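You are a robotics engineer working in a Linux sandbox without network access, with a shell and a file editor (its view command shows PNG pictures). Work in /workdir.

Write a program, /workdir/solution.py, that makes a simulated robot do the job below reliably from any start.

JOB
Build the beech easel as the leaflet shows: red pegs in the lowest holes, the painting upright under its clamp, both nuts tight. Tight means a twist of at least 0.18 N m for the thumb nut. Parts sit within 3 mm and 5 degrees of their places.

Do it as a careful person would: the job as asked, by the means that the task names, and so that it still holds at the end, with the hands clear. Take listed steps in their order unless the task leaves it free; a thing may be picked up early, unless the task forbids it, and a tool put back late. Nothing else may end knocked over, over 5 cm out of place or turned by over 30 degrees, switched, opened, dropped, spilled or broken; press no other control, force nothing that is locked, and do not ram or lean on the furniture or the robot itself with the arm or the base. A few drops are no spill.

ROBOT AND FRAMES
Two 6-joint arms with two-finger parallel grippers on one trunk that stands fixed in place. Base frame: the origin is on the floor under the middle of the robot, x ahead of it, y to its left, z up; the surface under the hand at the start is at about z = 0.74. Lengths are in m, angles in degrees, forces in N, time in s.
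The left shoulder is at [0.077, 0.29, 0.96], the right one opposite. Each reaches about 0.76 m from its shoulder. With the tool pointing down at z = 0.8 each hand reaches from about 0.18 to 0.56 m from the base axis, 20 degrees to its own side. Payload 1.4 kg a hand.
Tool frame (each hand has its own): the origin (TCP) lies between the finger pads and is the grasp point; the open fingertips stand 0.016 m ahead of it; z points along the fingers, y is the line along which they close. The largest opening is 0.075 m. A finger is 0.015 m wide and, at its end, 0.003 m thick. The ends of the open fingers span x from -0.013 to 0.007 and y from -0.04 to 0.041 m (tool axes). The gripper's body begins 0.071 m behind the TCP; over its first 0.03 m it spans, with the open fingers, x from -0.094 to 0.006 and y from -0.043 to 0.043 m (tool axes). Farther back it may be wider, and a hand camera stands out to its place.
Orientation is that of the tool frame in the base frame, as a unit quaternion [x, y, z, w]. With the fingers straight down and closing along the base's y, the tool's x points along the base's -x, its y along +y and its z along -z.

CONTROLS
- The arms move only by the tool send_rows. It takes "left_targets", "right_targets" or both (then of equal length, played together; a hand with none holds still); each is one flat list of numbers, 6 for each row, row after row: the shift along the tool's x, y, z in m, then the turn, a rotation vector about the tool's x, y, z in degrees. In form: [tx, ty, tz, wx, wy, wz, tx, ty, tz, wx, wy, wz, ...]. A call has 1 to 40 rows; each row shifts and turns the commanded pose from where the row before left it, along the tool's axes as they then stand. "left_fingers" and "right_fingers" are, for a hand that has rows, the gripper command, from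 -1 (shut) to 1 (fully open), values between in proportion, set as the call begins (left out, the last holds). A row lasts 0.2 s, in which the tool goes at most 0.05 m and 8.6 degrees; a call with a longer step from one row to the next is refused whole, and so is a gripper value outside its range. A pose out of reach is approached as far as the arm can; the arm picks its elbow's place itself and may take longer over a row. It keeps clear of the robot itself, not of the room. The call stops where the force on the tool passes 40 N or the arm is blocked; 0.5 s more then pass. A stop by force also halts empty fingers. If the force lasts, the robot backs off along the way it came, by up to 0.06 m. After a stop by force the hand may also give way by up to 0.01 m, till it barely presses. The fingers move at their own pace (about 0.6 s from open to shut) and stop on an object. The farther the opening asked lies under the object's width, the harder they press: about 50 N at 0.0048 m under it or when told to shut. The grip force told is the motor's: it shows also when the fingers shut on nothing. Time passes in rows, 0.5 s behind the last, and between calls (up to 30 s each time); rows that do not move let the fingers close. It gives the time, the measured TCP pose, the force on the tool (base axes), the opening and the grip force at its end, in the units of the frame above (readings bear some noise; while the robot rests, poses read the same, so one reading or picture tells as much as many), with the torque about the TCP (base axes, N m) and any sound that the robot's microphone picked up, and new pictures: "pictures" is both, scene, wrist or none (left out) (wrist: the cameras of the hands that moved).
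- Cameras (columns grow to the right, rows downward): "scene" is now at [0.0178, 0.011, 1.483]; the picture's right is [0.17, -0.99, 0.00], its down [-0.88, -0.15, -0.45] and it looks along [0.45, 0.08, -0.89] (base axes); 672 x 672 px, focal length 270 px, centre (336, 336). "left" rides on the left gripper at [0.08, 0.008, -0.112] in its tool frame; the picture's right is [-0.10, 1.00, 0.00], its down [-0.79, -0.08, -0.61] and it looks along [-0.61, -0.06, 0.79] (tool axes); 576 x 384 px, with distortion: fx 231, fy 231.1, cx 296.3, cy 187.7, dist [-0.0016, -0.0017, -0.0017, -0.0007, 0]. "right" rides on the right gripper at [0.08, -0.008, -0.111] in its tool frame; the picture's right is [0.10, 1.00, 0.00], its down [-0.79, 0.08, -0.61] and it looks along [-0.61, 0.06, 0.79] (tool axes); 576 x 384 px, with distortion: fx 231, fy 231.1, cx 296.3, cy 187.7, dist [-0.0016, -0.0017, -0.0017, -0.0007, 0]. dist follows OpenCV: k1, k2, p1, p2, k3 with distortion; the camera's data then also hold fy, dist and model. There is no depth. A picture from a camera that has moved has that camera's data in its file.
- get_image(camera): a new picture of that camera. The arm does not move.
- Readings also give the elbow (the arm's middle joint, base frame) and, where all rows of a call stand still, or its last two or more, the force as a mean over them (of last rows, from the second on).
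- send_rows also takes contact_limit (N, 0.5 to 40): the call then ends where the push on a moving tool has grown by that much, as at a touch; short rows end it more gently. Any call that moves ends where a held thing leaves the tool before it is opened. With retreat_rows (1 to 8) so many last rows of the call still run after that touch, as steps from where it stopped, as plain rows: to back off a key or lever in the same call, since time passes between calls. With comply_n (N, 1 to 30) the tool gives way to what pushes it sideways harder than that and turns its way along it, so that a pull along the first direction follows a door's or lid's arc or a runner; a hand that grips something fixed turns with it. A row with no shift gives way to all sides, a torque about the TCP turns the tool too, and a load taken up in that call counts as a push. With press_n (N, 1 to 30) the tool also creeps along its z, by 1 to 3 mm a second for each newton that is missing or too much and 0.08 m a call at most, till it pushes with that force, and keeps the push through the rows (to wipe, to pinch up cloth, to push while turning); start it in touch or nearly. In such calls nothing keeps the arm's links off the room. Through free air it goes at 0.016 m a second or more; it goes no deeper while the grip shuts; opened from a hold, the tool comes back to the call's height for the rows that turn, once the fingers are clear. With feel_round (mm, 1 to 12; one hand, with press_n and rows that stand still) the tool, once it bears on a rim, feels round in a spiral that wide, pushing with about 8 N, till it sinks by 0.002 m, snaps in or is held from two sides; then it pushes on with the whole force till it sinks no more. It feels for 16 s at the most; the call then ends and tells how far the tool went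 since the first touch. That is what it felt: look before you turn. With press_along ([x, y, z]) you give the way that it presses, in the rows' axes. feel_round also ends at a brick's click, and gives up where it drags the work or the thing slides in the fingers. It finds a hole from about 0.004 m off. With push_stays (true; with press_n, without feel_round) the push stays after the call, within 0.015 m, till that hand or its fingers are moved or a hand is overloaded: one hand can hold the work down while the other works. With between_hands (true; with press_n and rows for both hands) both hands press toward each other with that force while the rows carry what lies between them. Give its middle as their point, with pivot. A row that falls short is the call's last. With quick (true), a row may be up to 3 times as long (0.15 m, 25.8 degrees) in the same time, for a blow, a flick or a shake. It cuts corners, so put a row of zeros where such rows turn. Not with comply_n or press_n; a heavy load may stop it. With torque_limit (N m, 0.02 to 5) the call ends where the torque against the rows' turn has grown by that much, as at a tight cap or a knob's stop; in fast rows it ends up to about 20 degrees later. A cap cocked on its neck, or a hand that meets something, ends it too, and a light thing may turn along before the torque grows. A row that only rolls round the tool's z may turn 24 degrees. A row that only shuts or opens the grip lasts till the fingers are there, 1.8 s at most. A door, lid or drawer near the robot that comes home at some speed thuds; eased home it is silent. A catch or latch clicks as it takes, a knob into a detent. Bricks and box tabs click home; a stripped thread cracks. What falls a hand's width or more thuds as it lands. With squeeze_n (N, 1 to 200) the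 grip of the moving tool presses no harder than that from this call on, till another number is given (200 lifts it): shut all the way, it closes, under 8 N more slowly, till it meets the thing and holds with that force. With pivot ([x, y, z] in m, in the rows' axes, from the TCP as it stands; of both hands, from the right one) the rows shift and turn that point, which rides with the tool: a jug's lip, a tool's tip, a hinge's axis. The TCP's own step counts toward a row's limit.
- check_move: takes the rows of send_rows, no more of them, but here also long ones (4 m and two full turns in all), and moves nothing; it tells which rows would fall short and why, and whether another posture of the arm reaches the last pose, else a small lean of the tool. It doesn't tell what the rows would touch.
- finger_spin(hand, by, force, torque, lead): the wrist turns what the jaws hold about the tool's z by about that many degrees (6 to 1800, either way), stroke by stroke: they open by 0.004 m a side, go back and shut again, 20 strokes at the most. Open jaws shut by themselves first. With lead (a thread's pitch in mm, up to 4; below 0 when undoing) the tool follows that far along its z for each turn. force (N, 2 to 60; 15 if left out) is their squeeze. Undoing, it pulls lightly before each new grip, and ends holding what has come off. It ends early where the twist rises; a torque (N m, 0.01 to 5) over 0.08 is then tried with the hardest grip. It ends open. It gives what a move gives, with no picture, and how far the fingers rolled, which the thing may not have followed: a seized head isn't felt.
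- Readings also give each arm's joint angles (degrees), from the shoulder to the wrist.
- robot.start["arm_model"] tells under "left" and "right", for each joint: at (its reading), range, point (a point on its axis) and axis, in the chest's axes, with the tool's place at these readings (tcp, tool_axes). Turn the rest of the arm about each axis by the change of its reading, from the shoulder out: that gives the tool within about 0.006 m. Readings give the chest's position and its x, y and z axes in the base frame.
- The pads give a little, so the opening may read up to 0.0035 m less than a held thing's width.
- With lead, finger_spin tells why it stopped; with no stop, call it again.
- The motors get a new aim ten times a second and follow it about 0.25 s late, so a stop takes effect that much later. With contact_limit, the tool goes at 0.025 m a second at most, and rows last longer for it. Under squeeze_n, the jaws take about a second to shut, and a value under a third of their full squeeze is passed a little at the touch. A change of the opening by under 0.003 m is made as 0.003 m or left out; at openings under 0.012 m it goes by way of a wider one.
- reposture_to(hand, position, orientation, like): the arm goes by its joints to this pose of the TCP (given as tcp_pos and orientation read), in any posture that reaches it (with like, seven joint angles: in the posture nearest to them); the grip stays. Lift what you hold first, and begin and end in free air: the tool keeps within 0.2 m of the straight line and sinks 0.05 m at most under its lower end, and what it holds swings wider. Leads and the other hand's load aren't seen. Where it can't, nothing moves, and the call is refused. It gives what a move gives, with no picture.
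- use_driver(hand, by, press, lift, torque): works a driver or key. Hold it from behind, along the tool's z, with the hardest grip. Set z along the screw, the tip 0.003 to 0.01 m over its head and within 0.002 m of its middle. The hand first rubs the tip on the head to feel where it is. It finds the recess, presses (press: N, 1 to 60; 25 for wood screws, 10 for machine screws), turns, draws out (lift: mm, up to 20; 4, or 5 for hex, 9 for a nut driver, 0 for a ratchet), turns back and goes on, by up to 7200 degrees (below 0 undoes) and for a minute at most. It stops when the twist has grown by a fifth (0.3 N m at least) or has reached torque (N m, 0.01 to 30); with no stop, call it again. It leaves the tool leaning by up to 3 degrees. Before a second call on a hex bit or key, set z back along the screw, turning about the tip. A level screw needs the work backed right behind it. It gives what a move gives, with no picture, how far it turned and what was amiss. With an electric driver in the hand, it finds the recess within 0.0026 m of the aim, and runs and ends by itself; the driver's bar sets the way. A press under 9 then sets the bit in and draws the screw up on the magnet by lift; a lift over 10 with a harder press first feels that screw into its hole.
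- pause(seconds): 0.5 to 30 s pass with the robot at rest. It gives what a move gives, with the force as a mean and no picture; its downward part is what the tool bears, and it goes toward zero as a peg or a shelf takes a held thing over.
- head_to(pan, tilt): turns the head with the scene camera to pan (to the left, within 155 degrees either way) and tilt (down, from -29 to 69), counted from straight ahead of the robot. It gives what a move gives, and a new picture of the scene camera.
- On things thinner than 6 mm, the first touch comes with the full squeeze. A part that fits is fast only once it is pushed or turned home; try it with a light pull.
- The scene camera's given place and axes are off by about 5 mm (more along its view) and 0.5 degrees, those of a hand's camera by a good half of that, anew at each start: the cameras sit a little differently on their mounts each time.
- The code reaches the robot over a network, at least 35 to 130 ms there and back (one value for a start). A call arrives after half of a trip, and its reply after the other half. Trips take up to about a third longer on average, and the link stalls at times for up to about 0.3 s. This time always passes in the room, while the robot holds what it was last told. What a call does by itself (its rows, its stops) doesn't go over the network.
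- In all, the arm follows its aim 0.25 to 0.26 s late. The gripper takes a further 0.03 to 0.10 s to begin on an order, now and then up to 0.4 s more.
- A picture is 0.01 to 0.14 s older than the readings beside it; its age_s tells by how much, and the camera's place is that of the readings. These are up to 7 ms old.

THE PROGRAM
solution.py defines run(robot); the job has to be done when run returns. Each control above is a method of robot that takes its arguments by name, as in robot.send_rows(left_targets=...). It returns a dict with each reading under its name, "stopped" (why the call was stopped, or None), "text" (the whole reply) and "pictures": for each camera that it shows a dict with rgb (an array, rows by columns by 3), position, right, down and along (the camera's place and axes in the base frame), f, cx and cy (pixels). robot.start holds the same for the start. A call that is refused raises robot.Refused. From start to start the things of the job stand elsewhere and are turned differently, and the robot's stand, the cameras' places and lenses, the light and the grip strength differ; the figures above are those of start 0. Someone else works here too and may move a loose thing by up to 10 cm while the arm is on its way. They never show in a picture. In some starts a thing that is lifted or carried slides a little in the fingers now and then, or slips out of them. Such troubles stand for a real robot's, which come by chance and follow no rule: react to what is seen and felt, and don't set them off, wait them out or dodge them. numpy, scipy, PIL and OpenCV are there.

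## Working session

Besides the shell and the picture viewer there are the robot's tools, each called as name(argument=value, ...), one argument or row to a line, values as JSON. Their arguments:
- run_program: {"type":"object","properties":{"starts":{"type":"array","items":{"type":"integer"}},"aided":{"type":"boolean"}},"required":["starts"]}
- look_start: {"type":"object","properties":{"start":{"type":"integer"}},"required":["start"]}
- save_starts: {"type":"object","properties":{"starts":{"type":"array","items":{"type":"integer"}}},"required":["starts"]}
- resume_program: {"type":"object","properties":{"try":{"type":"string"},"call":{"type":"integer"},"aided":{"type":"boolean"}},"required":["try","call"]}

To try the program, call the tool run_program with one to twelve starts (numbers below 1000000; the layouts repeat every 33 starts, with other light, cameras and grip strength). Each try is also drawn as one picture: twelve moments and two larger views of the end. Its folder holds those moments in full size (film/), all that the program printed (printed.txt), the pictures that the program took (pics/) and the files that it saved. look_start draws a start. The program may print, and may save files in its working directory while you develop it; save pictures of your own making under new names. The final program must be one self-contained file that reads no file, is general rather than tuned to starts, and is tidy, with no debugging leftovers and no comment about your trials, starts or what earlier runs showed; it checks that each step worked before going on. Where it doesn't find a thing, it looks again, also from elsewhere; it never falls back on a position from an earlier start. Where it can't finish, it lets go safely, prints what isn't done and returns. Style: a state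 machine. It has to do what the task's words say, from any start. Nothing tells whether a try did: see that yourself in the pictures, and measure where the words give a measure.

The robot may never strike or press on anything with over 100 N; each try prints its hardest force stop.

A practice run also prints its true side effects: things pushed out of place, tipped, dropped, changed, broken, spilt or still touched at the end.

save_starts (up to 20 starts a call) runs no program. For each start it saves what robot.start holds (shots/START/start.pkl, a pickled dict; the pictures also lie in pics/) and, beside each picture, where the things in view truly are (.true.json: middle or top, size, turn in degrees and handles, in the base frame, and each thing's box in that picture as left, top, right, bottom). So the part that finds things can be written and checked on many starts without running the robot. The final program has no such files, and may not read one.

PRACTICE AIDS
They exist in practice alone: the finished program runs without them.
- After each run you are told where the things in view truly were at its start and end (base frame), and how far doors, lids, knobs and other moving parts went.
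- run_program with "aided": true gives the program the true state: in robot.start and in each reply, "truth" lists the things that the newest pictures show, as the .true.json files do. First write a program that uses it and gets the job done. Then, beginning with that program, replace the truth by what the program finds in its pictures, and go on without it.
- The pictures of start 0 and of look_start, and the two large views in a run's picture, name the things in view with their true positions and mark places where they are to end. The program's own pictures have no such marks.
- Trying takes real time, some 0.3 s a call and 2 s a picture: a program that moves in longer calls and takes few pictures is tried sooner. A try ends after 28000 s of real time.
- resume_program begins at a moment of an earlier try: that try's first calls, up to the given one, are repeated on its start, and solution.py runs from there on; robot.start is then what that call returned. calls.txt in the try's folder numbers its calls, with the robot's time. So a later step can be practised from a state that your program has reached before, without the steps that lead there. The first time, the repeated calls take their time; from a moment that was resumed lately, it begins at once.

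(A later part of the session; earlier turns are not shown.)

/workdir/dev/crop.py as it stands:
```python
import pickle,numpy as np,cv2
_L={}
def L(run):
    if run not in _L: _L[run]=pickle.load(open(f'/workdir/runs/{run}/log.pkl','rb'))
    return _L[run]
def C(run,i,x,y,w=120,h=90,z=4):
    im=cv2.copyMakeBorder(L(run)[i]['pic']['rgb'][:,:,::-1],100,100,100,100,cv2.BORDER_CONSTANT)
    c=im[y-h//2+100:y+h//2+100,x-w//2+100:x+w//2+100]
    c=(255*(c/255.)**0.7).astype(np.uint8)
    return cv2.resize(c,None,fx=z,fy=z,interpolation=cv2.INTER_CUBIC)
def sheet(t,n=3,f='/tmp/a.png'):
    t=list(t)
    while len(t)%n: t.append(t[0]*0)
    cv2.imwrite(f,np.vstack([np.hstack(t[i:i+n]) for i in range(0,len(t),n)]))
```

```bash
cd /workdir/dev; cat arms.py; cat parts.py
```

```text
# ---------------------------------------------------------------- moving the arms
# Moves are planned in true joint angles. The aim that is sent leads each joint by what its friction holds it back.

def eased(count):
    share = np.arange(1, count + 1) / count
    return share - 0.8 * np.sin(2 * math.pi * share) / (2 * math.pi)


def within(axes, shift_mm, turn_degrees):
    """A tolerance along and about the axes of a pose."""
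    return np.kron(np.eye(2), axes[:3, :3].T) / spread(shift_mm, turn_degrees)[:, None]


class Arms:
    ROW = np.array([0.046, 8.0])
    SAG = np.array([0.0, -0.13, -0.17, 0.0, 0.0, 0.0])
    SCATTER = np.array([0.11, 0.28, 0.24, 0.11, 0.08, 0.08])
    LEAST_STEP = np.array([0.18, 0.5, 0.4, 0.13, 0.11, 0.11])
    STIFFNESS = np.array([50.0, 60.0, 80.0, 20.0, 10.0, 10.0])

    def __init__(self, robot, world):
        self.robot, self.world = robot, world
        self.aim = {hand: world.tools[hand].readings for hand in HANDS}
        self.learned = {hand: np.zeros((2, 6)) for hand in HANDS}

    def call(self, control, **arguments):
        try:
            reply = getattr(self.robot, control)(**arguments)
        except self.robot.Refused as refusal:
            raise Trouble(f'{control} was refused: {refusal}') from refusal
        self.world.read(reply)
        return reply

    def readings(self, hand):
        return self.world.tools[hand].readings

    def send(self, hand, aims, opening=None, pictures='none', **options):
        """Plays aims (in the readings' angles) as rows and gives the last reply."""
        poses = [fk(hand, self.aim[hand])]
        for aim in np.clip(aims, LIMITS[:, 0] + 0.7, LIMITS[:, 1] - 0.7):
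            for count in itertools.count(1):
                P = fk(hand, np.linspace(self.aim[hand], aim, count + 1))
                if (np.transpose(gap(P[:-1], P[1:])) <= self.ROW).all():
                    break
            poses += list(P[1:])
            self.aim[hand] = aim
        rows = twist(np.array(poses[:-1]), np.array(poses[1:])) * np.repeat([1, math.degrees(1)], 3)
        if opening is not None:
            options[hand + '_fingers'] = float(np.clip(2 * opening / FULL_OPENING - 1, -1, 1))
        for first in range(0, len(rows), 40):
            options[hand + '_targets'] = np.round(rows[first:first + 40], 9).ravel().tolist()
            reply = self.call('send_rows', pictures=pictures if first + 40 >= len(rows) else 'none', **options)
            if reply['stopped'] or 'out of reach' in reply['text']:
                self.aim[hand] = self.readings(hand)
                raise Trouble(f'the {hand} arm stopped: {reply["stopped"] or "out of reach"}')
        return reply

    @staticmethod
    def friction(q):
        return np.array([0.5, 1.15 + 0.96 * math.sin(math.radians(q[1])), 1.05, 1.22, 1.14, 0.82])

    def lead(self, hand, way):
        """The aims that take the joints through true angles; where they end, and which way each moved last."""
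        way = np.asarray(way) - self.world.tools[hand].offset()
        if not np.isfinite(way).all():
            raise Trouble(f'the {hand} arm cannot reach there')
        place, sense, aims = self.readings(hand), np.zeros(6, int), []
        self.learned[hand] *= math.exp(-norm(way[-1] - place) / 80)
        for q in way:
            moves = np.abs(q - place) > 0.1
            sense, place = np.where(moves, np.sign(q - place).astype(int), sense), np.where(moves, q, place)
            aims.append(place + self.SAG + sense * (self.friction(q) + self.learned[hand][sense.clip(0), range(6)]))
        return aims, place, sense

    def follow(self, hand, way, rest=2, learn=True, **options):
        """Goes through true joint angles, one set a row, and rests there."""
        start, learned, (aims, place, sense) = self.readings(hand), self.learned[hand], self.lead(hand, way)
        reply = self.send(hand, aims + [aims[-1]] * rest + [place + self.SAG], **options)
        if learn:
            short = sense * (place - self.readings(hand))
            learned[sense.clip(0), range(6)] += np.where(np.abs(self.readings(hand) - start) > 0.15, 0.6, 0.4) * short
            np.clip(learned, -0.5 * self.friction(place), 0.8 * self.friction(place), out=learned)
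        return reply

    def levers(self, hand, point):
        """What one degree of each joint does at a point that rides with the tool, as twists (6x6)."""
        J = joint_twists(hand, self.world.tools[hand].angles())
        J[:3] += np.cross(J[3:].T, point).T
        return J * math.radians(1)

    def nudge(self, hand, pose, tolerance, point):
        """The small move of a few joints that best brings the tool to a pose, or None if there is no gain.

        The tolerance is a matrix that turns an error (a twist about the point, in the base's axes) into a cost.
        """
        tool = self.world.tools[hand]
        J = tolerance @ self.levers(hand, point)
        wanted = tolerance @ twist(SAME, inv(at(point)) @ pose @ inv(tool.pose()) @ at(point))
        options = [(wanted @ wanted - 1.0, None)]
        for count in range(1, 7):
            for joints in map(list, itertools.combinations(range(6), count)):
                change = np.zeros(6)
                change[joints] = np.linalg.lstsq(J[:, joints], wanted, rcond=None)[0]
                change = np.sign(change) * np.maximum(np.abs(change), self.LEAST_STEP)
                cost = np.square(J @ change - wanted).sum() + np.square(J * self.SCATTER)[:, joints].sum()
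                options.append((cost, change))
        return min(options, key=lambda option: option[0])[1]

    def settle(self, hand, pose, tolerance, point=None, tries=4, **options):
        """Nudges the tool toward a pose until it is near enough, or so many times."""
        tool = self.world.tools[hand]
        for _ in range(tries):
            if gap(tool.pose(), pose)[1] > 3.5:
                self.glide(hand, pose, stride=0.003, swing=1.2, learn=False, **options)
                continue
            change = self.nudge(hand, pose, tolerance, pose[:3, 3] if point is None else point)
            if change is None:
                break
            count = math.ceil(np.abs(change).max() / 0.8)
            self.follow(hand, tool.angles() + np.outer(steps(0, count, 1)[1:] / count, change), rest=3, **options)

    def dip(self, hand, point, depth, **options):
        """Lowers a point that rides with the tool by turning the shoulder alone."""
        change = np.eye(6)[1] * -depth / self.levers(hand, point)[2, 1]
        way = self.world.tools[hand].angles() + np.outer(steps(0, 1, 0.2)[1:], change)
        return self.follow(hand, way, rest=3, learn=False, **options)

    def glide(self, hand, *poses, stride=0.02, swing=6.0, **options):
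        """Goes straight through true tool poses."""
        ends = (self.world.tools[hand].pose(),) + poses
        return self.follow(hand, ik(hand, np.vstack([line(A, B, stride, swing) for A, B in zip(ends, ends[1:])])), **options)

    def beyond(self, hand, q, force, point=None):
        """By how much the joints have to aim beyond their places to push with a force at a point or the TCP."""
        point = fk(hand, q)[:3, 3] if point is None else point
        return np.degrees(np.r_[force, np.cross(point, force)] @ joint_twists(hand, q) / self.STIFFNESS)

    def lean(self, hand, pose, point, force, **options):
        """Goes straight to a pose and on by as much as it takes to push with a force at a point."""
        tool = self.world.tools[hand]
        way = ik(hand, line(tool.pose(), pose, min(max(gap(tool.pose(), pose)[0] / 4, 0.001), 0.005), 1.0))
        return self.follow(hand, way + self.beyond(hand, tool.angles(), force, point) * eased(len(way))[:, None], learn=False, **options)

    def wipe(self, hand, way, point, press, along, beyond_goal):
        """Goes a way while bearing on a rim, then pushes along it ever harder until the point is at its goal.

        If the point has not dropped by then, the shoulder sinks while the other joints keep pushing.
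        """
        q, down = way[-1], -np.sign(self.levers(hand, point)[2, 1])
        bearing = self.beyond(hand, q, -press * UP, point)
        self.send(hand, self.lead(hand, way)[0] + bearing * np.minimum(np.arange(len(way)) / 4, 1)[:, None])
        for _ in range(9):
            if beyond_goal() @ along > -0.5 * MM:
                break
            self.send(hand, [self.aim[hand] + self.beyond(hand, q, 0.8 * along, point)])
        if beyond_goal()[2] > -2.5 * MM:
            sunk = self.readings(hand) + self.SAG + bearing + down * (self.friction(q) + 0.2)
            self.send(hand, np.linspace(self.aim[hand], np.where(np.arange(6) == 1, sunk, self.aim[hand]), 4)[1:])

    def travel(self, hand, space, goal, **options):
        """Goes round the obstacles to true joint angles."""
        tool = self.world.tools[hand]
        path = space.path(tool.angles(), goal, tool.offset()) if np.isfinite(goal).all() else None
        if path is None:
            raise Trouble(f'no free way for the {hand} arm')
        way = []
        for a, b in zip(path, path[1:]):
            P = fk(hand, np.linspace(a, b, 11))
            length = np.sum(gap(P[:-1], P[1:]), axis=1) / self.ROW
            way += list(a + (b - a) * eased(int(1.8 * length.max()) + 2)[:, None])
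        return self.follow(hand, way, **options)

    def relax(self, hand, **options):
        """Stops pushing: the aim comes back to where the joints are."""
        return self.send(hand, np.linspace(self.aim[hand], self.readings(hand) + self.SAG, 4)[1:], **options)

    def grip(self, hand, opening, **options):
        return self.send(hand, [self.aim[hand]] * 2, opening, **options)

    def rebase(self, hand):
        """Makes the aim exactly known again, unless the arms are too close together for that."""
        aim = self.readings(hand) + self.SAG
        T = fk(hand, aim)
        with contextlib.suppress(Trouble):
            self.call('reposture_to', hand=hand, position=T[:3, 3].tolist(),
                      orientation=Rotation.from_matrix(T[:3, :3]).as_quat().tolist(), like=np.insert(aim, 2, 0).tolist())
            self.aim[hand] = aim

# ---------------------------------------------------------------- the easel's parts (mm)
# The easel's frame is its sill's: x to the right, y to the back, z up from the table.

SPAN = 56.0
POSTS_Y = -36.3
PITCH, THREAD = 1.0, 5.6
TIGHT = 0.32
HOVER = 0.007


def pair(half_x, *rest):
    """A box at each of the easel's two sides."""
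    return [(x - half_x, x + half_x, *rest) for x in (-SPAN, SPAN)]


def place(x, y, z):
    return shift(x * MM, y * MM, z * MM)


@dataclass(eq=False)
class Kind:
    """A kind of part: its looks, its bulk, where it may be gripped, and where it belongs."""
    name: str
    shape: Shape
    bulk: list
    grips: list
    seats: list
    entry: float
    spins: np.ndarray = None
    rest: np.ndarray = None
    way_in: tuple = (0, 0, -1)
    squeeze: float = 60.0
    give: float = 0.3
    round: bool = False
    spot: tuple = (0, 0, 0)
    view: tuple = (0, 0, 0)
    mouths: tuple = ((0, 0, 0),)
    taker: str = None
    play: tuple = (0.4, 0.4, 0.5, 0.5, 0.5)

    def __post_init__(self):
        self.shape.done()
        self.bulk = np.array(self.bulk, float).reshape(-1, 3, 2) * MM
        self.spins = SAME[None] if self.spins is None else self.spins
        self.rest = SAME if self.rest is None else self.rest
        self.entry *= MM
        self.way_in, self.view = np.array(self.way_in, float), np.array(self.view)
        self.play = np.r_[np.array([*self.play[:2], 0.15]) * MM, np.radians(self.play[2:])]
        self.spot, self.mouths = np.array(self.spot) * MM, np.array(self.mouths) * MM
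        self.mouth = self.mouths.mean(0)


def make_kinds():
    half_turn, any_turn = rz(np.array([0, 180])), rz(np.arange(0, 360, 15))
    sill = Shape('beech').block([(-100, 100, -14, 14, 0, 28)], pair(12.6, -14, 14, 13.9, 28))
    foot = Shape('beech').block([(-12, 12, -83, 83, 0, 28)], [
        (-12, 12, -69.85, -52.65, 15.8, 28), (-12, 12, 38.7, 67.9, 0, 14.3), (-6.3, 6.3, 7.55, 26.45, 5, 28)])
    rail = Shape('beech').block([(-85, 85, -8, 8, 0, 28), (-26, 26, -54, -8, 0, 11.8)], pair(12.6, -8, 8, 0, 12.3))
    rail.rod((0, -31, 11.8), (0, -31, 20), 20, 'brass').disc((0, -31, 20), UP, 17.7, 'unknown')
    upright = Shape('beech').block([(-6, 6, -9, 9, -21, 0)])
    upright.hull(rectangle(9, 12, 0) + rectangle(9, 12, 196.2) + rectangle(5, 7.7, 200.3))
    upright.rod((0, 0, 200), (0, 0, 222), 2.8, 'steel', rims=(1,))
    for z, s in itertools.product((22, 44, 66), (-1, 1)):
        upright.disc((0, 12 * s, z), (0, s, 0), 4.1)
    peg = Shape('red').hull([(8.66 * math.cos(t), y, 8.66 * math.sin(t))
                             for t in (np.arange(8) + 0.5) * math.pi / 4 for y in (-16, 0)])
    peg.rod((0, 0, 0), (0, 22, 0), 3.7, rims=(1,))
    ledge_bulk = [(-90, 90, -38, 18, 0, 16), (-90, 90, -38, -32.3, 16, 23)]
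    ledge = Shape('beech').block(ledge_bulk, pair(9.8, -12.6, 12.6, 0, 16))
    painting = Shape('canvas').block([(-70, 70, -8, 8, 0, 100)])
    for band, low, high in (('meadow', 0.2, 26), ('trees', 26, 68), ('sky', 68, 99.8)):
        painting.solid(corners((-69.8, 69.8, -8.05, -7.9, low, high)), band)
    clamp = Shape('walnut').block([(-74, 74, -38, 18, 6.3, 22), (-74, 74, -38, -32.5, 0, 6.3),
                                   (-30, 30, 0, 18, 0, 6.3)], pair(9.8, -12.6, 12.6, 6.3, 22))
    head = Shape('beech').block([(-80, 80, -12, 12, 0, 12)])
    for x in (-SPAN, SPAN):
        head.disc((x, 0, 12), UP, 3.55).disc((x, 0, 0), -UP, 3.55)
    nut = Shape('black').rod((0, 0, 6.4), (0, 0, 19), 13.7).rod((0, 0, 0), (0, 0, 6.4), 7.1, rims=(0,))
    cup = Shape('steel').rod((0, 0, 0), (0, 0, 33.9), 16, 'mirror', rims=()).disc((0, 0, 33.9), UP, 15.6, 'steel')

    posts = [(-SPAN, 0, 0), (SPAN, 0, 0)]

    def both(y, z):
        return [place(x, y, z) for x in (-SPAN, SPAN)]

    return [
        Kind('sill', sill, [(-100, 100, -14, 14, 0, 28)],
             [(-43, 43, -14, 14, 0, 28), (69, 100, -14, 14, 0, 28), (-100, -69, -14, 14, 0, 28)], [SAME], 0, half_turn),
        Kind('foot', foot, [(-12, 12, -83, 83, 0, 28)],
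             [(-12, 12, -83, 38, 0, 28), (-12, 12, 68, 83, 0, 28)], both(-53.3, 0), 28, spot=(0, 18, 0), view=(0, 1, 0),
             mouths=[(0, 53.3, 0)], play=(0.3, 0.3, 0.1, 0.2, 1.3)),
        Kind('dipper rail', rail, [(-85, 85, -8, 8, 0, 28), (-26, 26, -54, -8, 0, 12), (-11, 11, -51, -11, 12, 20),
                                   (-19, 19, -44, -18, 12, 20)],
             [(x - 8, x + 8, -8, 8, 12, 28) for x in (-30, -25, 25, 30)] + [(x - 8, x + 8, -8, 8, 0, 28) for x in (-79, 79)],
             [place(0, -114.55, 3.5)], 24.5, mouths=posts, taker='foot', play=(1.5, 0.5, 1.0, 0.1, 0.4)),
        Kind('upright', upright, [(-6, 6, -9, 9, -21, 0), (-9, 9, -12, 12, 0, 200), (-3, 3, -3, 3, 200, 222)],
             [(-9, 9, -12, 12, 4, 196)], both(POSTS_Y, 28), 21, half_turn, rx(-90),
             spot=(0, 0, 55), view=(0, 0, -1), mouths=[(0, 0, -21)], taker='foot', play=(0.6, 0.5, 0.3, 0.3, 1.2)),
        Kind('peg', peg, [(-8, 8, -16, 0, -8, 8), (-4, 4, 0, 22, -4, 4)],
             [(-8, 8, -16, -4, -8, 8), (-8, 8, -19, -7, -8, 8)],
             both(POSTS_Y - 12, 50), 22, ry(np.arange(0, 360, 45)), way_in=(0, 1, 0), spot=(0, -8, 0),
             view=(0, 1, 0), mouths=[(0, 22, 0)], taker='upright', play=(0.6, 0.8, 1.5, 3, 1.5)),
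        Kind('ledge', ledge, ledge_bulk, [(-90, 90, -38, 18, 0, 16)], [place(0, POSTS_Y, 57.8)], 192.2, mouths=posts, taker='upright', play=(0.7, 0.5, 1.5, 0.3, 0.4)),
        Kind('painting', painting, [(-70, 70, -8, 8, 0, 100)], [(-70, 70, -8, 8, 83, 100)],
             [place(0, POSTS_Y - 21.8, 73.8)], 7, squeeze=20, give=1.2, mouths=posts, taker='ledge', play=(1.5, 1.2, 1.0, 0.3, 0.8)),
        Kind('clamp', clamp, [(-74, 74, -38, 18, 0, 22)], [(-74, 74, -38, 18, 4, 22)],
             [place(0, POSTS_Y, 167.5)], 76.2, mouths=posts, taker='upright', play=(0.8, 0.8, 1.5, 0.5, 0.4)),
        Kind('head rail', head, [(-80, 80, -12, 12, 0, 12)], [(-80, 80, -12, 12, 0, 12)],
             [place(0, POSTS_Y, 228.2)], 21.8, half_turn, mouths=posts, taker='upright', play=(1.0, 1.0, 0.3, 0.2, 0.7)),
        Kind('nut', nut, [(-14, 14, -14, 14, 0, 19)], [(-14, 14, -7, 7, 3, 19)], both(POSTS_Y, 240.2), 9.8, any_turn,
             round=True, taker='upright', play=(0.8, 0.8, 0.5, 0.5, 0)),
        Kind('cup', cup, [(-16, 16, -16, 16, 0, 34)], [(-16, 16, -7, 7, 12, 34)], [place(0, -145.55, 15.3)], 8.2,
             any_turn, squeeze=12, round=True, taker='dipper rail', play=(1.5, 1.2, 0.5, 0.5, 0))]


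ORDER = make_kinds()
KINDS = {kind.name: kind for kind in ORDER}


def resting(kind, up):
    """The pose of a part that lies on the table with its middle over the origin and the given direction up."""
    up = unit(np.array(up, float))
    x = np.eye(3)[np.abs(up).argmin()]
    T = at(np.zeros(3), np.array([x, np.cross(up, x), up]))
    return shift(*-apply(T, kind.shape.middle)[:2], TABLE_Z - apply(T, np.vstack(kind.shape.corners))[:, 2].min()) @ T


def upward_axis(T):
    k = int(np.abs(T[2, :3]).argmax())
    return tuple(np.eye(3)[k] * np.sign(T[2, k]) + 0.0)


# ---------------------------------------------------------------- the gripper (mm, in the tool's frame)

FINGER_Z = np.array([16, 8, 0, -10, -20, -38, -52, -66.0])
FINGER_BACK = np.array([-5, -11, -18, -28, -38, -60, -90, -92.0])
FINGER_OUTSIDE = np.array([2.2, 3.2, 4.5, 7.0, 10.2, 17.2, 21.5, 25.0])
FINGER_FRONT = 7.0
FULL_OPENING = 0.075


def finger_shape():
    """The finger on the side of +y, from its pad."""
    shape = Shape('black')
    rings = [[(x, y, z) for x in (FINGER_FRONT, back) for y in (0, outside)]
             for z, back, outside in zip(FINGER_Z, FINGER_BACK, FINGER_OUTSIDE)]
    for a, b in zip(rings, rings[1:]):
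        shape.solid(a + b)
    return shape.edge([ring[1] for ring in rings[-2::-1]] + [ring[0] for ring in rings[:3]]).done()


def palm_shape():
    shape = Shape('black')
    shape.solid(corners((-94, 7, -45, 45, -84, -61)))
    shape.solid(corners((-73, -15, -29, 29, -190, -84)))
    return shape.done()


FINGER, PALM = finger_shape(), palm_shape()
MIRROR = np.diag([1.0, -1.0, 1.0, 1.0])
TABLE = Shape('table').block([(100, 1100, -700, 700, -30, -0.1)]).done()

PLATE = Shape('black').block([(-80, 165, -410, 410, 820, 890)]).done()
```

```bash
cd /workdir; cat dev/harness.py | sed -n 1,176p | cut -c1-220 | head -120; cat dev/show.sh; cat dev/view.py
```

```text
import pickle,copyreg,os,time,zlib,traceback,base64,io
np.set_printoptions(precision=2,suppress=True,linewidth=200)
def _kind(n): return KINDS[n]
class _P(pickle.Pickler):
    def persistent_id(s,o):
        if isinstance(o,Kind): return ('k',o.name)
        if isinstance(o,Proxy): return ('r',)
        if isinstance(o,dict) and 'pictures' in o: return ('n',None)
        if isinstance(o,type) and globals().get(o.__name__) is o: return ('c',o.__name__)
        if type(o).__name__=='method': return ('m',o.__name__)
    def reducer_override(s,o):
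        t=type(o)
        if globals().get(t.__name__) is t and not isinstance(o,type) and t.__module__==Kind.__module__ and hasattr(o,'__dict__'):
            return object.__new__,(t,),o.__dict__
        return NotImplemented
class _U(pickle.Unpickler):
    robot=None
    def persistent_load(s,p):
        return KINDS[p[1]] if p[0]=='k' else s.robot if p[0]=='r' else globals().get(p[1],Dev) if p[0]=='c' else p[1]
def freeze(b):
    f=io.BytesIO(); _P(f).dump(b); return zlib.compress(f.getvalue(),1)
def thaw(data,robot=None):
    u=_U(io.BytesIO(zlib.decompress(data))); u.robot=robot; b=u.load()
    if isinstance(getattr(b,'state',None),str): b.state=getattr(b,b.state,b.state)
    return b
def pack(p):
    p=dict(p); p['rgb']=cv2.imencode('.png',np.ascontiguousarray(p['rgb'][:,:,:3]))[1]; return p
def unpack(p):
    p=dict(p); p['rgb']=cv2.imdecode(p['rgb'],1); return p
WALL={}
class Proxy:
    def __init__(s,robot,n=0): s.r,s.n,s.start,s.Refused,s.log,s.last,s.truth=robot,n,robot.start,robot.Refused,[],robot.start,robot.start.get('truth')
    def __getattr__(s,name):
        def f(**kw):
            s.n+=1; t0=time.time()
            try: r=getattr(s.r,name)(**kw); k='pic' if r.get('pictures') else 'call'; WALL[k]=WALL.get(k,0)+time.time()-t0
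            except s.Refused as e:
                print('  REFUSED',name,e); raise
            if 'time_s' in r and 'left_wrist_force' in r: s.last=r
            if r.get('truth'): s.truth=r['truth']
            s.log.append((s.n,name,kw,{k:v for k,v in r.items() if k!='pictures'}))
            x=extra(r)
            if x: print('  #%d'%s.n,x)
            return r
        return f
def extra(r):
    return ' | '.join(l for l in r['text'].split('\n') if l and not l.startswith(('stops so far','time_s','left_','right_','left joints','right joints','chest','head pan','picture','truth','taken')))[:600]
def vec(t): return '%s mm %s deg'%((t[:3]*1000).round(1),np.degrees(t[3:]).round(1))
def truth_errors(w,truth):
    out=[]
    for p in w.parts:
        c=[t for t in truth if NAME.get(t['name'])==p.kind.name]
        if p.found and c:
            t=min(c,key=lambda t:norm(p.middle()-t['centre'])); d=(p.middle()-t['centre'])*1000
            out.append((p,d,t))
    return out
def rel_err(w,p,truth):
    E={q:t for q,d,t in truth_errors(w,truth)}
    if p not in E or w.sill not in E: return None
    S=w.sill.pose(); d=(E[w.sill]['yaw']-heading(S[:3,0])+90)%180-90; d=np.sign(d)*max(abs(d)-0.5,0)
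    true=(np.array(E[p]['centre'])-E[w.sill]['centre'])@(S@rz(d))[:3,:3]
    return ((p.middle()-w.sill.middle())@S[:3,:3]-true)*1000
class Dev(Builder):
    STOP=None; TROUBLES=99; MAXCALLS=900; MAXTIME=1200
    def run(self):
        import sys
        R=self.arms.robot; n0,t0=R.n,time.time(); steps=0; OUT[:]=[open('log.stream','wb')]; screen=sys.stdout; sys.stdout=open('out.txt','w')
        try:
            while self.state:
                m=self.move
                print('#%d %.0fs %s %s'%(R.n,R.last['time_s'],self.state.__name__,'' if m is None or self.state.__name__=='choose' else '%s %s seat %s'%(m.part.kind.name,m.hand,m.seat)))
                keep('marks',(R.n,self.state.__name__),freeze(self)); steps+=1
                if self.STOP and self.STOP(): break
                if R.n-n0>self.MAXCALLS or time.time()-t0>self.MAXTIME or steps>self.MOST_STEPS: print('CAP'); break
                self.step()
                if self.troubles>self.TROUBLES: break
        except Exception: traceback.print_exc(file=__import__('sys').stdout)
        print('WALL %.0f cpu %.0f'%(time.time()-t0,time.process_time()),{k:int(v) for k,v in WALL.items()})
        try: self.verdict()
        except Exception: traceback.print_exc(file=__import__('sys').stdout)
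        for l in R.log: keep('log',None,l)
        OUT[0].close(); sys.stdout.close(); sys.stdout=screen
        print(*[l[:300] for l in open('out.txt').read().split('\n') if l.startswith(('Trouble','VERDICT','WALL','CAP','Done','Not done','Traceback'))][-8:],sep='\n')
    def step(self):
        f=self.state
        def g():
            self.state=f
            try: return f()
            except Trouble: raise
            except Exception: traceback.print_exc(file=__import__('sys').stdout); raise
        self.state=g; super().step()
    def look(self,reply,camera,*a,**k):
        R=self.arms.robot
        if KEEP: keep('looks',None,(R.n,camera,freeze(self),pack(reply['pictures'][camera]),reply.get('truth')))
        pic=super().look(reply,camera,*a,**k); m=self.move; s=LAST[0]
        e=''
        if m and reply.get('truth'):
            E={p:d for p,d,t in truth_errors(self.world,reply['truth'])}; w=self.world
            if m.part in E and w.sill in E and w.sill.seat is not None and m.part is not w.sill: e='err %s sill %s'%(rel_err(w,m.part,reply['truth']).round(1),E[w.sill].round(0))
        print('  %s#%d'%('look' if not m or camera==m.hand else 'eye2',R.n),' '.join('%s:%.2f'%(p.kind.name[:4],v) for p,v in s.items() if v<0.4 or m and p is m.part),e)
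        return pic
    def tell(self,r,late):
        h=self.move.hand; t=r[h+'_wrist_torque'][2]
        if not late or t>0.12: print('   turn #%d h=%.1f turned %.0f late %d T %.2f F %s'%(self.arms.robot.n,self.height(),self.move.turned,late,t,r[h+'_wrist_force']))
    def note_poke(self):
        m=self.move; R=self.arms.robot; tip=FINGER_Z[0]*MM*UP; E=self.socket()
        print('   poke #%d tip'%R.n,((apply(self.world.tools[m.hand].pose(),tip)-apply(self.poking(0),tip))@E[:3,:3]/MM).round(1),'out %.1f'%self.height(),'F',(E[:3,:3].T@R.last[m.hand+'_wrist_force']).round(0))
    def verdict(self):
        R=self.arms.robot; T=R.get_image(camera='scene').get('truth')
        if not T: return
        S=[t for t in T if t['name']=='easel sill']
        if not S or self.world.sill.seat is None: return
        yaw=S[0]['yaw']; yaw+=180*(math.cos(math.radians(yaw-heading(self.world.sill.pose()[:3,0])))<0)
        E=at(np.array(S[0]['centre'])*[1,1,0]+UP*TABLE_Z)@rz(yaw); out=[]
        for t in T:
            k=KINDS.get(NAME.get(t['name']))
            if k is None or k.name=='sill': continue
            d=min((apply(inv(E),t['centre'])-apply(s,k.shape.middle) for s in k.seats),key=norm)*1000
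            if norm(d)<40: out.append('%s %s%s'%(k.name[:4],','.join('%.0f'%v for v in d).replace('-0','0'),' t%d'%t['tilt'] if 1<t.get('tilt',0)<40 else ''))
#!/bin/bash
# show.sh RUN FROM [N]
awk -v n=$2 '{ if (!f && match($0,/^#[0-9]+/) && substr($0,2,RLENGTH-1)+0>=n) f=1 } f' /workdir/runs/$1/out.txt | grep -v -E "^#.*(choose|take|release|approach|align|insert| seat .* seat)" | sed -e 's/ pain:0\.[0-9]*//' | cut -c1-170 | head -${3:-100}
import os; os.environ['MODS']=' '.join(m for m in 'head kin shapes parts eye belief space world finder grasps routes planner arms builder dbg harness'.split() if os.path.exists(f'/workdir/dev/{m}.py'))
from lib import *
from crop import sheet
import sys
_R={}
def RUN(r):
    if r not in _R: _R[r]=load(r)
    return _R[r]
def looked(r,n,k=0):
    n,cam,st,pic,truth=[l for l in RUN(r)['looks'] if l[0]==n][k]
    return thaw(st),cam,unpack(pic),truth
def mark(r,n): return thaw([v for k,v in RUN(r)['marks'].items() if k[0]==n][-1])
def show(r,n,z=2,box=None,k=0,raw=False):
    b,cam,pic,truth=looked(r,n,k); w=b.world; P=Picture(pic)
    if raw:
        x0,y0,x1,y1=box or (0,0,P.width,P.height)
        return cv2.resize((255*(P.rgb[y0:y1,x0:x1,::-1]/255)**0.8).astype(np.uint8),None,fx=z,fy=z,interpolation=cv2.INTER_CUBIC)
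    w.look(P,cam); w.belief.covariance=w.belief.covariance*1e-6; f=w.fit(P,cam,[p for p in w.parts if p.found]); return overlay(f,z,box)
if __name__=='__main__':
    r=sys.argv[1]; raw='raw' in sys.argv; ns=[int(a) for a in sys.argv[2:] if a.isdigit()]
    zoom='zoom' in sys.argv
    sheet([show(r,n,*( (3,(180,60,420,260)) if zoom else (1.4 if len(ns)>1 else 2,None)),raw=raw) for n in ns],min(len(ns),2))
```

```bash
cd /workdir; cut -c1-200 runs/046_start8/out.txt | head -70
```

```text
#0 0s survey 
  look#5  
  find scene sill:0.97 foot:0.95 foot:LOST dipp:0.96 upri:0.95 upri:LOST peg:0.97 peg:LOST ledg:0.98 pain:0.94 clam:0.97 head:0.98 nut:0.98 nut:LOST cup:LOST
  find scene foot:0.97@[ 0.47 -0.08] up[0 0 1] upri:0.92@[0.43 0.18] up[ 0 -1  0] peg:0.97@[0.32 0.11] up[0 0 1] nut:0.97@[ 0.42 -0.14] up[0 0 1] cup:LOST
  find scene cup:LOST
#5 14s search 
  look#6  
  find left cup:0.85@[0.38 0.07] up[0 0 1]
  look#8  
  find scene cup:LOST
#8 36s settle_site 
Trouble: there is no place within reach to build the easel.
#8 36s recover 
#8 36s search 
  look#9  
  find left cup:0.81@[0.38 0.06] up[0 0 1]
  look#11  
  find scene cup:LOST
#11 82s settle_site 
Trouble: there is no place within reach to build the easel.
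#11 82s recover 
#11 82s search 
  look#12  
  find left cup:0.78@[0.37 0.06] up[0 0 1]
  look#14  
  find scene cup:LOST
#14 129s settle_site 
Trouble: there is no place within reach to build the easel.
#14 129s recover 
#14 129s search 
  look#15  
  find left cup:0.81@[0.37 0.06] up[0 0 1]
  look#17  
  find scene cup:LOST
#17 172s settle_site 
Trouble: there is no place within reach to build the easel.
#17 172s recover 
#17 172s search 
  look#18  
  find left cup:0.81@[0.37 0.06] up[0 0 1]
  look#20  
  find scene cup:LOST
#20 218s settle_site 
Trouble: there is no place within reach to build the easel.
#20 218s recover 
#20 218s search 
  look#21  
  find left cup:0.80@[0.37 0.06] up[0 0 1]
  look#23  
  find scene cup:LOST
#23 264s settle_site 
Trouble: there is no place within reach to build the easel.
#23 264s recover 
#23 264s search 
  look#24  
  find left cup:0.77@[0.38 0.06] up[0 0 1]
  look#26  
  find scene cup:LOST
#26 311s settle_site 
Trouble: there is no place within reach to build the easel.
WALL 734 cpu 238 {'call': 35, 'pic': 127}
```

```bash
cd /workdir/dev; cat finder.py
```

```text
# ---------------------------------------------------------------- finding things on the table
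# A surface's looks are its red, green and blue as shares of the table's, on top faces and on sides.

LOOKS_OF = {'table': [(1, 1, 1), (1, 1, 1)], 'unknown': [(1.5, 0.9, 0.65), (1.5, 1.1, 1.0)],
            'beech': [(2.05, 1.05, 0.63), (1.1, 0.58, 0.35)], 'walnut': [(1.3, 0.62, 0.47), (0.6, 0.31, 0.25)],
            'red': [(1.7, 0.52, 0.42), (1.3, 0.42, 0.34)], 'black': [(0.58, 0.42, 0.41), (0.3, 0.26, 0.26)],
            'hole': [(0.6, 0.3, 0.15), (0.6, 0.3, 0.15)], 'brass': [(1.4, 0.7, 0.28), (1.2, 0.6, 0.25)],
            'steel': [(1.15, 0.89, 0.88), (0.68, 0.68, 0.68)], 'mirror': [(1.15, 0.89, 0.88), (0.68, 0.68, 0.68)],
            'canvas': [(2.3, 1.66, 1.52), (1.65, 1.24, 1.12)],
            'meadow': [(0.9, 0.8, 0.45), (0.7, 0.62, 0.36)], 'trees': [(1.8, 1.45, 1.35), (1.4, 1.13, 1.05)],
            'sky': [(2.3, 1.75, 1.7), (1.8, 1.38, 1.33)]}
MARGIN = 14
TO_TINT = np.float32([[0.25, 0.5, 0.25], [1.0, 0, -1.0], [1.2, -2.4, 1.2]]).T
TINTS = (np.float32([LOOKS_OF[name] for name in SURFACES]) - 1) @ TO_TINT


def ways_up(kind):
    """The directions that may point up when a part lies on the table, the usual one first."""
    if kind.round:
        return [(0, 0, 1), (0, 1, 0), (0, 0, -1), (0, 0.956, 0.29), (0, 0.69, 0.72)][:5 if kind.name == 'nut' else 2]
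    size = kind.shape.hi - kind.shape.lo
    axes = [tuple(np.eye(3)[k] * s + 0.0) for k in (2, 0, 1) for s in (1, -1) if size[k] < 0.105]
    kept = [upward_axis(kind.rest)]
    for up in axes:
        if (np.abs(kind.spins[:, :3, :3] @ up - np.array(kept)[:, None]).max(-1) > 0.01).all():
            kept.append(up)
    return kept


@functools.cache
def probes_of(name, up):
    """Points on the top faces of a lying part, their surfaces, and points on the table around it."""
    kind, T = KINDS[name], resting(KINDS[name], up)
    line = np.arange(-kind.shape.radius - 0.008, kind.shape.radius + 0.008, MM)
    floor = np.stack(np.broadcast_arrays(line[:, None], line, TABLE_Z), -1)
    eye = np.array([0, 0, 20.0])
    distance, _, surface, owner = cast([(kind.shape, T)], eye, unit(floor.reshape(-1, 3) - eye))
    inside = (owner == 0).reshape(floor.shape[:2]).astype(np.uint8)
    within, beyond = [cv2.distanceTransform(mask, cv2.DIST_L2, 5).ravel() for mask in (inside, 1 - inside)]
    random = np.random.default_rng(0)
    top, around = [random.permutation(np.nonzero(mask)[0])[:count]
                   for mask, count in ((within > 2, 64), (np.abs(beyond - 5) < 1, 40))]
    points = floor.reshape(-1, 3).copy()
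    points[top, 2] = eye[2] - distance[top]
    return points[top], surface[top], points[around]


def distance_to(mask):
    return cv2.distanceTransform(np.uint8(mask == 0), cv2.DIST_L2, 5) * CELL


def hull_of(mask):
    filled = np.zeros(mask.shape, np.uint8)
    return (cv2.fillConvexPoly(filled, cv2.convexHull(cv2.findNonZero(np.uint8(mask))), 1) if mask.any() else filled) > 0


class TopView:
    """A picture laid flat on the table's plane; what known things hide is left out."""

    def __init__(self, picture, camera, things, balls, table):
        self.eye = eye = camera[:3, 3]
        self.rays = unit(MAP - eye)
        seen = apply(inv(camera), MAP)
        pixels = picture.project(seen)
        self.in_view = picture.inside(pixels) & (seen[..., 2] > 0.3 * norm(seen))
        hidden = np.zeros(MAP.shape[:2], np.uint8)
        for shape, T in things:
            window, _, _, covered = self.render(shape, T)
            hidden[window] |= covered
        for ball in balls[balls[:, 2] < eye[2] - 0.1]:
            radius = (ball[3] + 0.02) * (eye[2] - TABLE_Z) / (eye[2] - ball[2]) / CELL
            cv2.circle(hidden, tuple(int(v) for v in self.cells(ball[:3])[::-1]), int(radius), 1, -1)
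        self.visible = self.in_view & (cv2.dilate(hidden, np.ones((3, 3))) == 0)
        rgb = picture.sample(pixels) + picture.dark
        hue = np.log(rgb[..., :1] / rgb[..., 1:]).sum(-1)
        known = self.visible & (table > 0.01)
        usual = np.percentile(hue[known], 35) if known.any() else 0.0
        self.bare = self.visible & (np.abs(hue - usual) < 0.25)
        rgb = rgb / self.shade(rgb.mean(-1))[..., None]
        weighted = cv2.resize(np.dstack([rgb, np.ones_like(hue)]) * self.bare[..., None], None, None, 0.125, 0.125, cv2.INTER_AREA)
        weighted = cv2.resize(cv2.GaussianBlur(weighted, (0, 0), 3) + 0.01 * weighted.mean((0, 1)) + 1e-9, hue.shape[::-1])
        self.tint = cv2.GaussianBlur((rgb * weighted[..., 3:] / weighted[..., :3] - 1) @ TO_TINT, (0, 0), 0.8)
        self.visible &= (distance_to(hull_of(distance_to(~self.bare) > 0.015)) < 0.015) | (table > 0.01)
        self.padded = np.pad(np.dstack([self.tint, np.ones_like(hue)]) * self.visible[..., None], [(MARGIN, MARGIN)] * 2 + [(0, 0)])
        self.focal, self.likeness = picture.f[0], {}
        self.near_table = self.visible & (distance_to(distance_to(self.bare) > 0.1) > 0.1)

    def shade(self, brightness):
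        """The share of the light that the robot's body leaves to the bare table just before it."""
        bare = self.bare & (np.abs(MAP[..., 1]) < 0.41)
        lit, shade = bare & (np.abs(MAP[..., 0] - 0.27) < 0.03), np.ones(bare.shape, np.float32)
        for row in np.nonzero((MAP[:, 0, 0] < 0.24) & (bare.sum(1) > 25) & (lit.sum() > 300))[0]:
            share = np.median(brightness[row, bare[row]]) / np.median(brightness[lit])
            shade[row, bare[row]] = np.interp(share, (0.25, 0.7, 0.85), (0.25, 0.7, 1))
        return shade

    def cells(self, points):
        """Where points appear on the map."""
        scale = (self.eye[2] - TABLE_Z) / np.maximum(self.eye[2] - points[..., 2:], 0.01)
        return (self.eye[:2] + (points[..., :2] - self.eye[:2]) * scale - MAP[0, 0, :2]) / CELL

    def render(self, shape, T):
        """The window of the map around a thing, and in it: its surfaces, its sides, and its outline filled."""
        cells = self.cells(apply(T, corners(np.c_[shape.lo, shape.hi].ravel())))
        low, high = [np.clip(v, 0, MAP.shape[:2]).astype(int) for v in (cells.min(0) - 4, cells.max(0) + 5)]
        window = slice(low[0], high[0]), slice(low[1], high[1])
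        rays = self.rays[window]
        _, normal, surface, owner = cast([(shape, T)], self.eye, rays.reshape(-1, 3))
        return window, *[a.reshape(rays.shape[:2]) for a in (surface, normal[:, 2] < 0.7, owner == 0)]

    def like(self, surface):
        """How much each cell looks like the top of a surface; where it is hidden, nothing speaks for or against."""
        if surface not in self.likeness:
            least = [0.3, 0.1, 0.1] if TINTS[surface, 0].any() else [0.5, 0.25, 0.25]
            width = np.maximum(0.4 * norm(TINTS[surface, 0]), np.float32(least))
            like = np.exp(-0.5 * np.square((self.tint - TINTS[surface, 0]) / width).sum(-1))
            self.likeness[surface] = np.where(self.visible, like, np.float32(0.35))
        return self.likeness[surface]

    def score(self, probes, places, count=None):
        """A quick rating of places (x, y, turn in rad) by the first so many probes."""
        def lookup(surface, points):
            cos, sin = np.cos(places[:, 2:]), np.sin(places[:, 2:])
            x, y, z = np.float32(points.T)
            scale = np.float32((self.eye[2] - TABLE_Z) / (self.eye[2] - z) / CELL)
            eye, origin = np.float32(self.eye), np.float32((self.eye - MAP[0, 0]) / CELL)
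            return cv2.remap(self.like(surface), (places[:, 1:2] - eye[1] + sin * x + cos * y) * scale + origin[1],
                             (places[:, :1] - eye[0] + cos * x - sin * y) * scale + origin[0], cv2.INTER_LINEAR)

        top, surfaces, around = [p[:count] for p in probes]
        raised = around + UP * (probes[0][:, 2].max() - TABLE_Z)
        inside = sum(lookup(s, top[surfaces == s]).sum(1) for s in np.unique(surfaces)) / len(top)
        return inside * (0.4 + 0.6 * np.maximum(*[lookup(SURFACE_ID['table'], p) for p in (around, raised)]).mean(1))

    def proposals(self, kind, up):
        """The likeliest poses of a part that lies with some axis up."""
        probes = top, surfaces, _ = probes_of(kind.name, up)
        surface, size = np.bincount(surfaces).argmax(), norm(top[:, :2]).max()
        turns = np.zeros(1) if kind.round and abs(up[2]) == 1 else steps(0, 2 * math.pi, 0.005 / size)[1:]
        cells = MAP[::2, ::2][((self.like(surface) > 0.3) & self.near_table)[::2, ::2]]
        random = np.random.default_rng(0)
        cells, places = random.permutation(cells)[:4000], []
        for anchor in top[surfaces == surface][:2]:
            spot = self.eye + (cells - self.eye) * (self.eye[2] - anchor[2]) / (self.eye[2] - TABLE_Z)
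            middle = spot[:, None, :2] - apply(rz(np.degrees(turns)), anchor)[:, :2]
            places.append(np.dstack([middle, np.broadcast_to(turns, middle.shape[:2])]).reshape(-1, 3))
        places = np.float32(np.vstack(places))
        for count, kept in ((6, 20000), (None, 3000)) if len(places) else ():
            scores = np.concatenate([self.score(probes, some, count) for some in np.array_split(places, len(places) // 20000 + 1)])
            places = places[np.argsort(-scores)[:kept]]
        poses = []
        while len(places) and len(poses) < 20:
            best = places[0]
            places = places[(norm(places[:, :2] - best[:2]) > max(0.6 * size, 0.02)) | (np.abs(np.cos(places[:, 2] - best[2])) < 0.8)]
            for width in (0.003, 0.0015, 0.0007):
                tried = np.float32(np.vstack([best, best + random.normal(0, width, (80, 3)) * [1, 1, (len(turns) > 1) / size]]))
                best = tried[self.score(probes, tried).argmax()]
            for turn in (0, 180)[:len(turns)]:
                poses.append(self.centred(kind, shift(*best[:2]) @ rz(math.degrees(best[2]) + turn) @ resting(kind, up)))
        return poses

    def paint(self, kind, T):
        """The window around a part, its outline filled, and the tints that it should give there."""
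        window, surface, side, covered = self.render(kind.shape, T)
        tints = TINTS[surface, side.astype(int)] * covered[..., None]
        blur = math.hypot(0.8, 0.5 * norm(T[:3, 3] - self.eye) / self.focal / CELL)
        return window, covered, cv2.GaussianBlur(tints, (0, 0), blur) if covered.any() else tints

    def centred(self, kind, T):
        """The pose shifted on the table to where the part explains most."""
        window, covered, wanted = self.paint(kind, T)
        if not covered.any():
            return T
        wide = tuple(slice(w.start, w.stop + 2 * MARGIN) for w in window)
        gain = cv2.matchTemplate(self.padded[wide], np.dstack([2 * wanted, -0.7 * np.square(wanted).sum(-1)]), cv2.TM_CCORR)
        gain = cv2.resize(gain, None, None, 5, 5, cv2.INTER_CUBIC)
        move = ((np.array(np.unravel_index(gain.argmax(), gain.shape)) - 2) / 5 - MARGIN) * CELL
        return shift(*move * (self.eye[2] - T[2, 3] - 0.01) / (self.eye[2] - TABLE_Z)) @ T

    def rate(self, kind, T):
        """How much of the picture a part at a pose explains, that as a share of its due, and its share in sight."""
        window, covered, wanted = self.paint(kind, T)
        visible = self.visible[window]
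        if (covered & visible).sum() < 10:
            return 0.0, 0.0, 0.0
        near = visible & (cv2.dilate(np.uint8(covered), np.ones((3, 3))) > 0)
        weight = [0.35 if kind.shape.surface == 'steel' else 1, 1, 1]
        tint, wanted = self.tint[window][near] * weight, wanted[near] * weight
        rest = np.square(tint - wanted).sum()
        return np.square(tint).sum() - rest, 1 - rest / np.square(wanted).sum(), visible[covered].mean()

    def turned_round(self, kind, T):
        """Whether a part explains the picture better when it lies in the same place the other way round."""
        turned = about(apply(T, kind.shape.middle), rz(180)) @ T
        if gap(turned, T @ kind.spins)[1].min() < 10:
            return False
        turned = self.centred(kind, turned)
        return self.cover(kind, turned)[self.cover(kind, T)].mean() > 0.6 and self.rate(kind, turned)[0] > 1.02 * self.rate(kind, T)[0]

    def cover(self, kind, T):
        window, _, _, covered = self.render(kind.shape, T)
        mask = np.zeros(MAP.shape[:2], bool)
        mask[window] = covered
        return mask


class Finder:
    """Finds the parts, the table's free top and the other things on it."""
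    LIKELY = {'beech': 0.84, 'walnut': 0.8, 'red': 0.7, 'black': 0.86, 'canvas': 0.7, 'steel': 0.5}

    def __init__(self, world):
        self.world = world

    def view(self, picture, camera, without=()):
        world = self.world
        things = [(shape, T) for shape, T, frame in world.scenery()[1:] if frame not in without] + [(PLATE, SAME)]
        balls = [whole_arm(hand, world.tools[hand].angles()) for hand in HANDS if hand != camera]
        return TopView(picture, world.cameras[camera].pose(), things, np.vstack(balls), world.table)

    def check(self, picture, camera, parts, strict=False):
        """Counts as lost those of some loose parts whose places are in sight and do not show them."""
        view = self.view(picture, camera, parts)
        for part in parts:
            gain, quality, in_sight = view.rate(part.kind, part.pose())
            if in_sight > 0.5 and unit(view.eye - part.middle())[2] > 0.55:
                least = self.LIKELY[part.kind.shape.surface] - (0.05 if strict else 0.35)
                part.found = gain > 0 and quality > least or self.world.support.get(part, 0) > 0.65
                part.found &= not (strict and view.turned_round(part.kind, part.pose()))

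    def review(self, picture, camera, part):
        """Decides from close by which way up a round part has come to lie."""
        world, kind, middle, options = self.world, part.kind, part.middle(), []
        eye = world.cameras[camera].pose()[:3, 3]
        for up in ways_up(kind):
            for turn in np.arange(0, 360, 360 if abs(up[2]) == 1 else 30):
                T = rz(turn) @ resting(kind, up)
                spot = eye + (middle - eye) * (eye[2] - apply(T, kind.shape.middle)[2]) / (eye[2] - middle[2])
                part.lay(shift(*spot[:2]) @ T, on_table(3, 10 * (abs(up[2]) < 1)))
                fit = world.fit(picture, camera, [part])
                options.append((fit.support[part] + 0.05 * (up[2] == 1), part.nominal, part.spread, fit))
        rating, T, doubt, fit = max(options, key=lambda option: option[0])
        part.lay(T, doubt)
        fit.accept()
        part.found, part.upset = rating > 0.3, rating < 0.6

    def lost(self):
        return [part for part in self.world.parts if not part.found]

    def find(self, picture, camera):
        """Gives the lost parts the places that explain the picture best; tells whether any was found."""
        lost, view, options = self.lost(), self.view(picture, camera), []
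        for kind in dict.fromkeys(part.kind for part in lost):
            upset = any(part.upset for part in lost if part.kind is kind)
            for k, up in enumerate(ways_up(kind)[:None if upset else 1]):
                for T in view.proposals(kind, up):
                    gain, quality, in_sight = view.rate(kind, T)
                    if quality > self.LIKELY[kind.shape.surface] and in_sight > 0.55 and self.possible(kind, T):
                        options.append((gain * quality ** 4 * (1 - 0.05 * (k > 0)), quality, kind, T))
        taken = np.zeros(MAP.shape[:2], bool)
        for _, quality, kind, T in sorted(options, key=lambda option: -option[0]):
            part, cover = next(part for part in lost if part.kind is kind), view.cover(kind, T)
            if taken[cover].mean() < 0.3 and not part.found:
                taken |= cover
                part.lay(T, on_table(2.5, 0 if kind.round and abs(T[2, 2]) > 0.9 else 0.15 / kind.shape.radius))
                part.quality = quality
        return taken.any()

    def possible(self, kind, T):
        """Whether a part can lie at a pose: not far off, and not within the other things on the table."""
        middle = apply(T, kind.shape.middle)
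        return middle[0] < 0.78 and self.world.furniture.clearance(np.r_[middle, 0][None, None])[0] > 0

    def map_table(self, picture):
        """Takes the table's bare top as free room, and what else stands on it as obstacles."""
        world = self.world
        view = self.view(picture, 'scene', world.parts)
        free = view.bare.copy()
        for part in world.parts:
            if part.found:
                free |= cv2.dilate(view.cover(part.kind, part.pose()).astype(np.uint8), np.ones((5, 5))) > 0
        free = cv2.morphologyEx(free.astype(np.uint8), cv2.MORPH_OPEN, np.ones((3, 3)))
        labels = cv2.connectedComponents(free)[1]
        free = (labels == np.bincount(labels[world.table > 0], minlength=2)[1:].argmax() + 1).astype(np.uint8)
        free = cv2.morphologyEx(free, cv2.MORPH_CLOSE, np.ones((7, 7)))
        world.table = distance_to(free == 0) - distance_to(free)
        others = cv2.morphologyEx(((free == 0) & hull_of(free) & view.visible).astype(np.uint8), cv2.MORPH_OPEN, np.ones((9, 9)))
        if self.lost():
            _, labels, sizes, _ = cv2.connectedComponentsWithStats(others)
            others &= sizes[labels, cv2.CC_STAT_AREA] > 0.02 / CELL ** 2
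        world.furniture = Obstacles()
        for column in range(0, MAP.shape[1], 20):
            rows = np.nonzero(others[:, column:column + 20].any(1))[0]
            if len(rows):
                self.add_obstacle(view, free[:, column:column + 20].all(1), rows[0], column)

    def add_obstacle(self, view, free, row, column):
        """A stepped block from where a thing stands, as high as the strip of the table that it hides allows."""
        (near, right, _), behind = MAP[row, column], np.nonzero(free[row:])[0]
        depth = behind[0] * CELL if len(behind) else 0.4
        height = min((view.eye[2] - TABLE_Z) * depth / (near + depth - view.eye[0]), 0.28)
        boxes = [[(near + k * 0.035, near + min(depth, 0.25)), (right, right + 20 * CELL), (0, min(0.095 * (k + 1), height))]
                 for k in range(math.ceil(height / 0.095))]
        self.world.furniture.add(shift(z=TABLE_Z), np.array(boxes))
```

```bash
cd /workdir/dev; python3 view.py 046_start8 8 raw; sed -n 1,200p /workdir/runs/046_start3/out.txt > /dev/null; grep -n "Trouble" /workdir/runs/046_start3/out.txt | head; grep -n "peg" /workdir/runs/046_start3/out.txt | tail -60 | cut -c1-190
```

```text
482:Trouble: the peg is not rightly between the fingers.
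587:Trouble: the peg is not where it seems to be.
626:Trouble: no way to take the peg.
631:Trouble: no way to take the peg.
636:Trouble: no way to take the peg.
641:Trouble: no way to take the peg.
646:Trouble: no way to take the peg.
529:  find right peg:LOST
531:  find right peg:LOST
533:  find right peg:LOST
535:  find right peg:LOST
537:  find left peg:LOST
539:  find right peg:0.94@[ 0.51 -0.24] up[0 0 1]
541:#548 1546s approach peg right seat None
542:  look#549 peg:0.00 
544:  find right peg:LOST
546:#549 1557s search peg right seat None
548:  find scene peg:LOST
550:  find right peg:LOST
552:  find right peg:LOST
554:  find right peg:LOST
556:  find right peg:LOST
558:  find left peg:LOST
560:  find right peg:0.95@[ 0.51 -0.24] up[0 0 1]
562:#560 1633s approach peg right seat None
563:  look#561 peg:0.00 
565:  find right peg:LOST
567:#561 1644s search peg right seat None
569:  find scene peg:LOST
571:  find right peg:LOST
573:  find right peg:LOST
574:  look#566 peg:0.37 
575:  find right peg:LOST
577:  find right peg:LOST
579:  find left peg:LOST
581:  find right peg:0.93@[ 0.53 -0.24] up[0 0 1]
583:#572 1716s approach peg right seat None
584:  look#573 peg:0.00 
586:  find right peg:LOST
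587:Trouble: the peg is not where it seems to be.
588:#573 1727s recover peg right seat None
591:  find scene peg:LOST
593:  find right peg:LOST
594:  look#580 peg:0.39 
595:  find right peg:LOST
597:  find right peg:LOST
599:  find right peg:LOST
601:  find left peg:LOST
603:  find right peg:0.93@[ 0.53 -0.24] up[0 0 1]
605:#586 1803s approach peg right seat None
606:  look#588 peg:0.00 
608:  find right peg:LOST
610:#588 1816s search peg right seat None
612:  find scene peg:LOST
614:  find right peg:LOST
616:  find right peg:LOST
617:  look#593 peg:0.38 
618:  find right peg:LOST
620:  find right peg:LOST
622:  find left peg:LOST
624:  find right peg:0.94@[ 0.53 -0.23] up[0 0 1]
626:Trouble: no way to take the peg.
631:Trouble: no way to take the peg.
636:Trouble: no way to take the peg.
641:Trouble: no way to take the peg.
646:Trouble: no way to take the peg.
648:VERDICT foot -1,-1,0 | foot -1,0,0 | dipp -3,0,1 | upri -1,-1,-1 | peg 0,0,0 | upri -1,0,-1 | peg -1,-1,0
```

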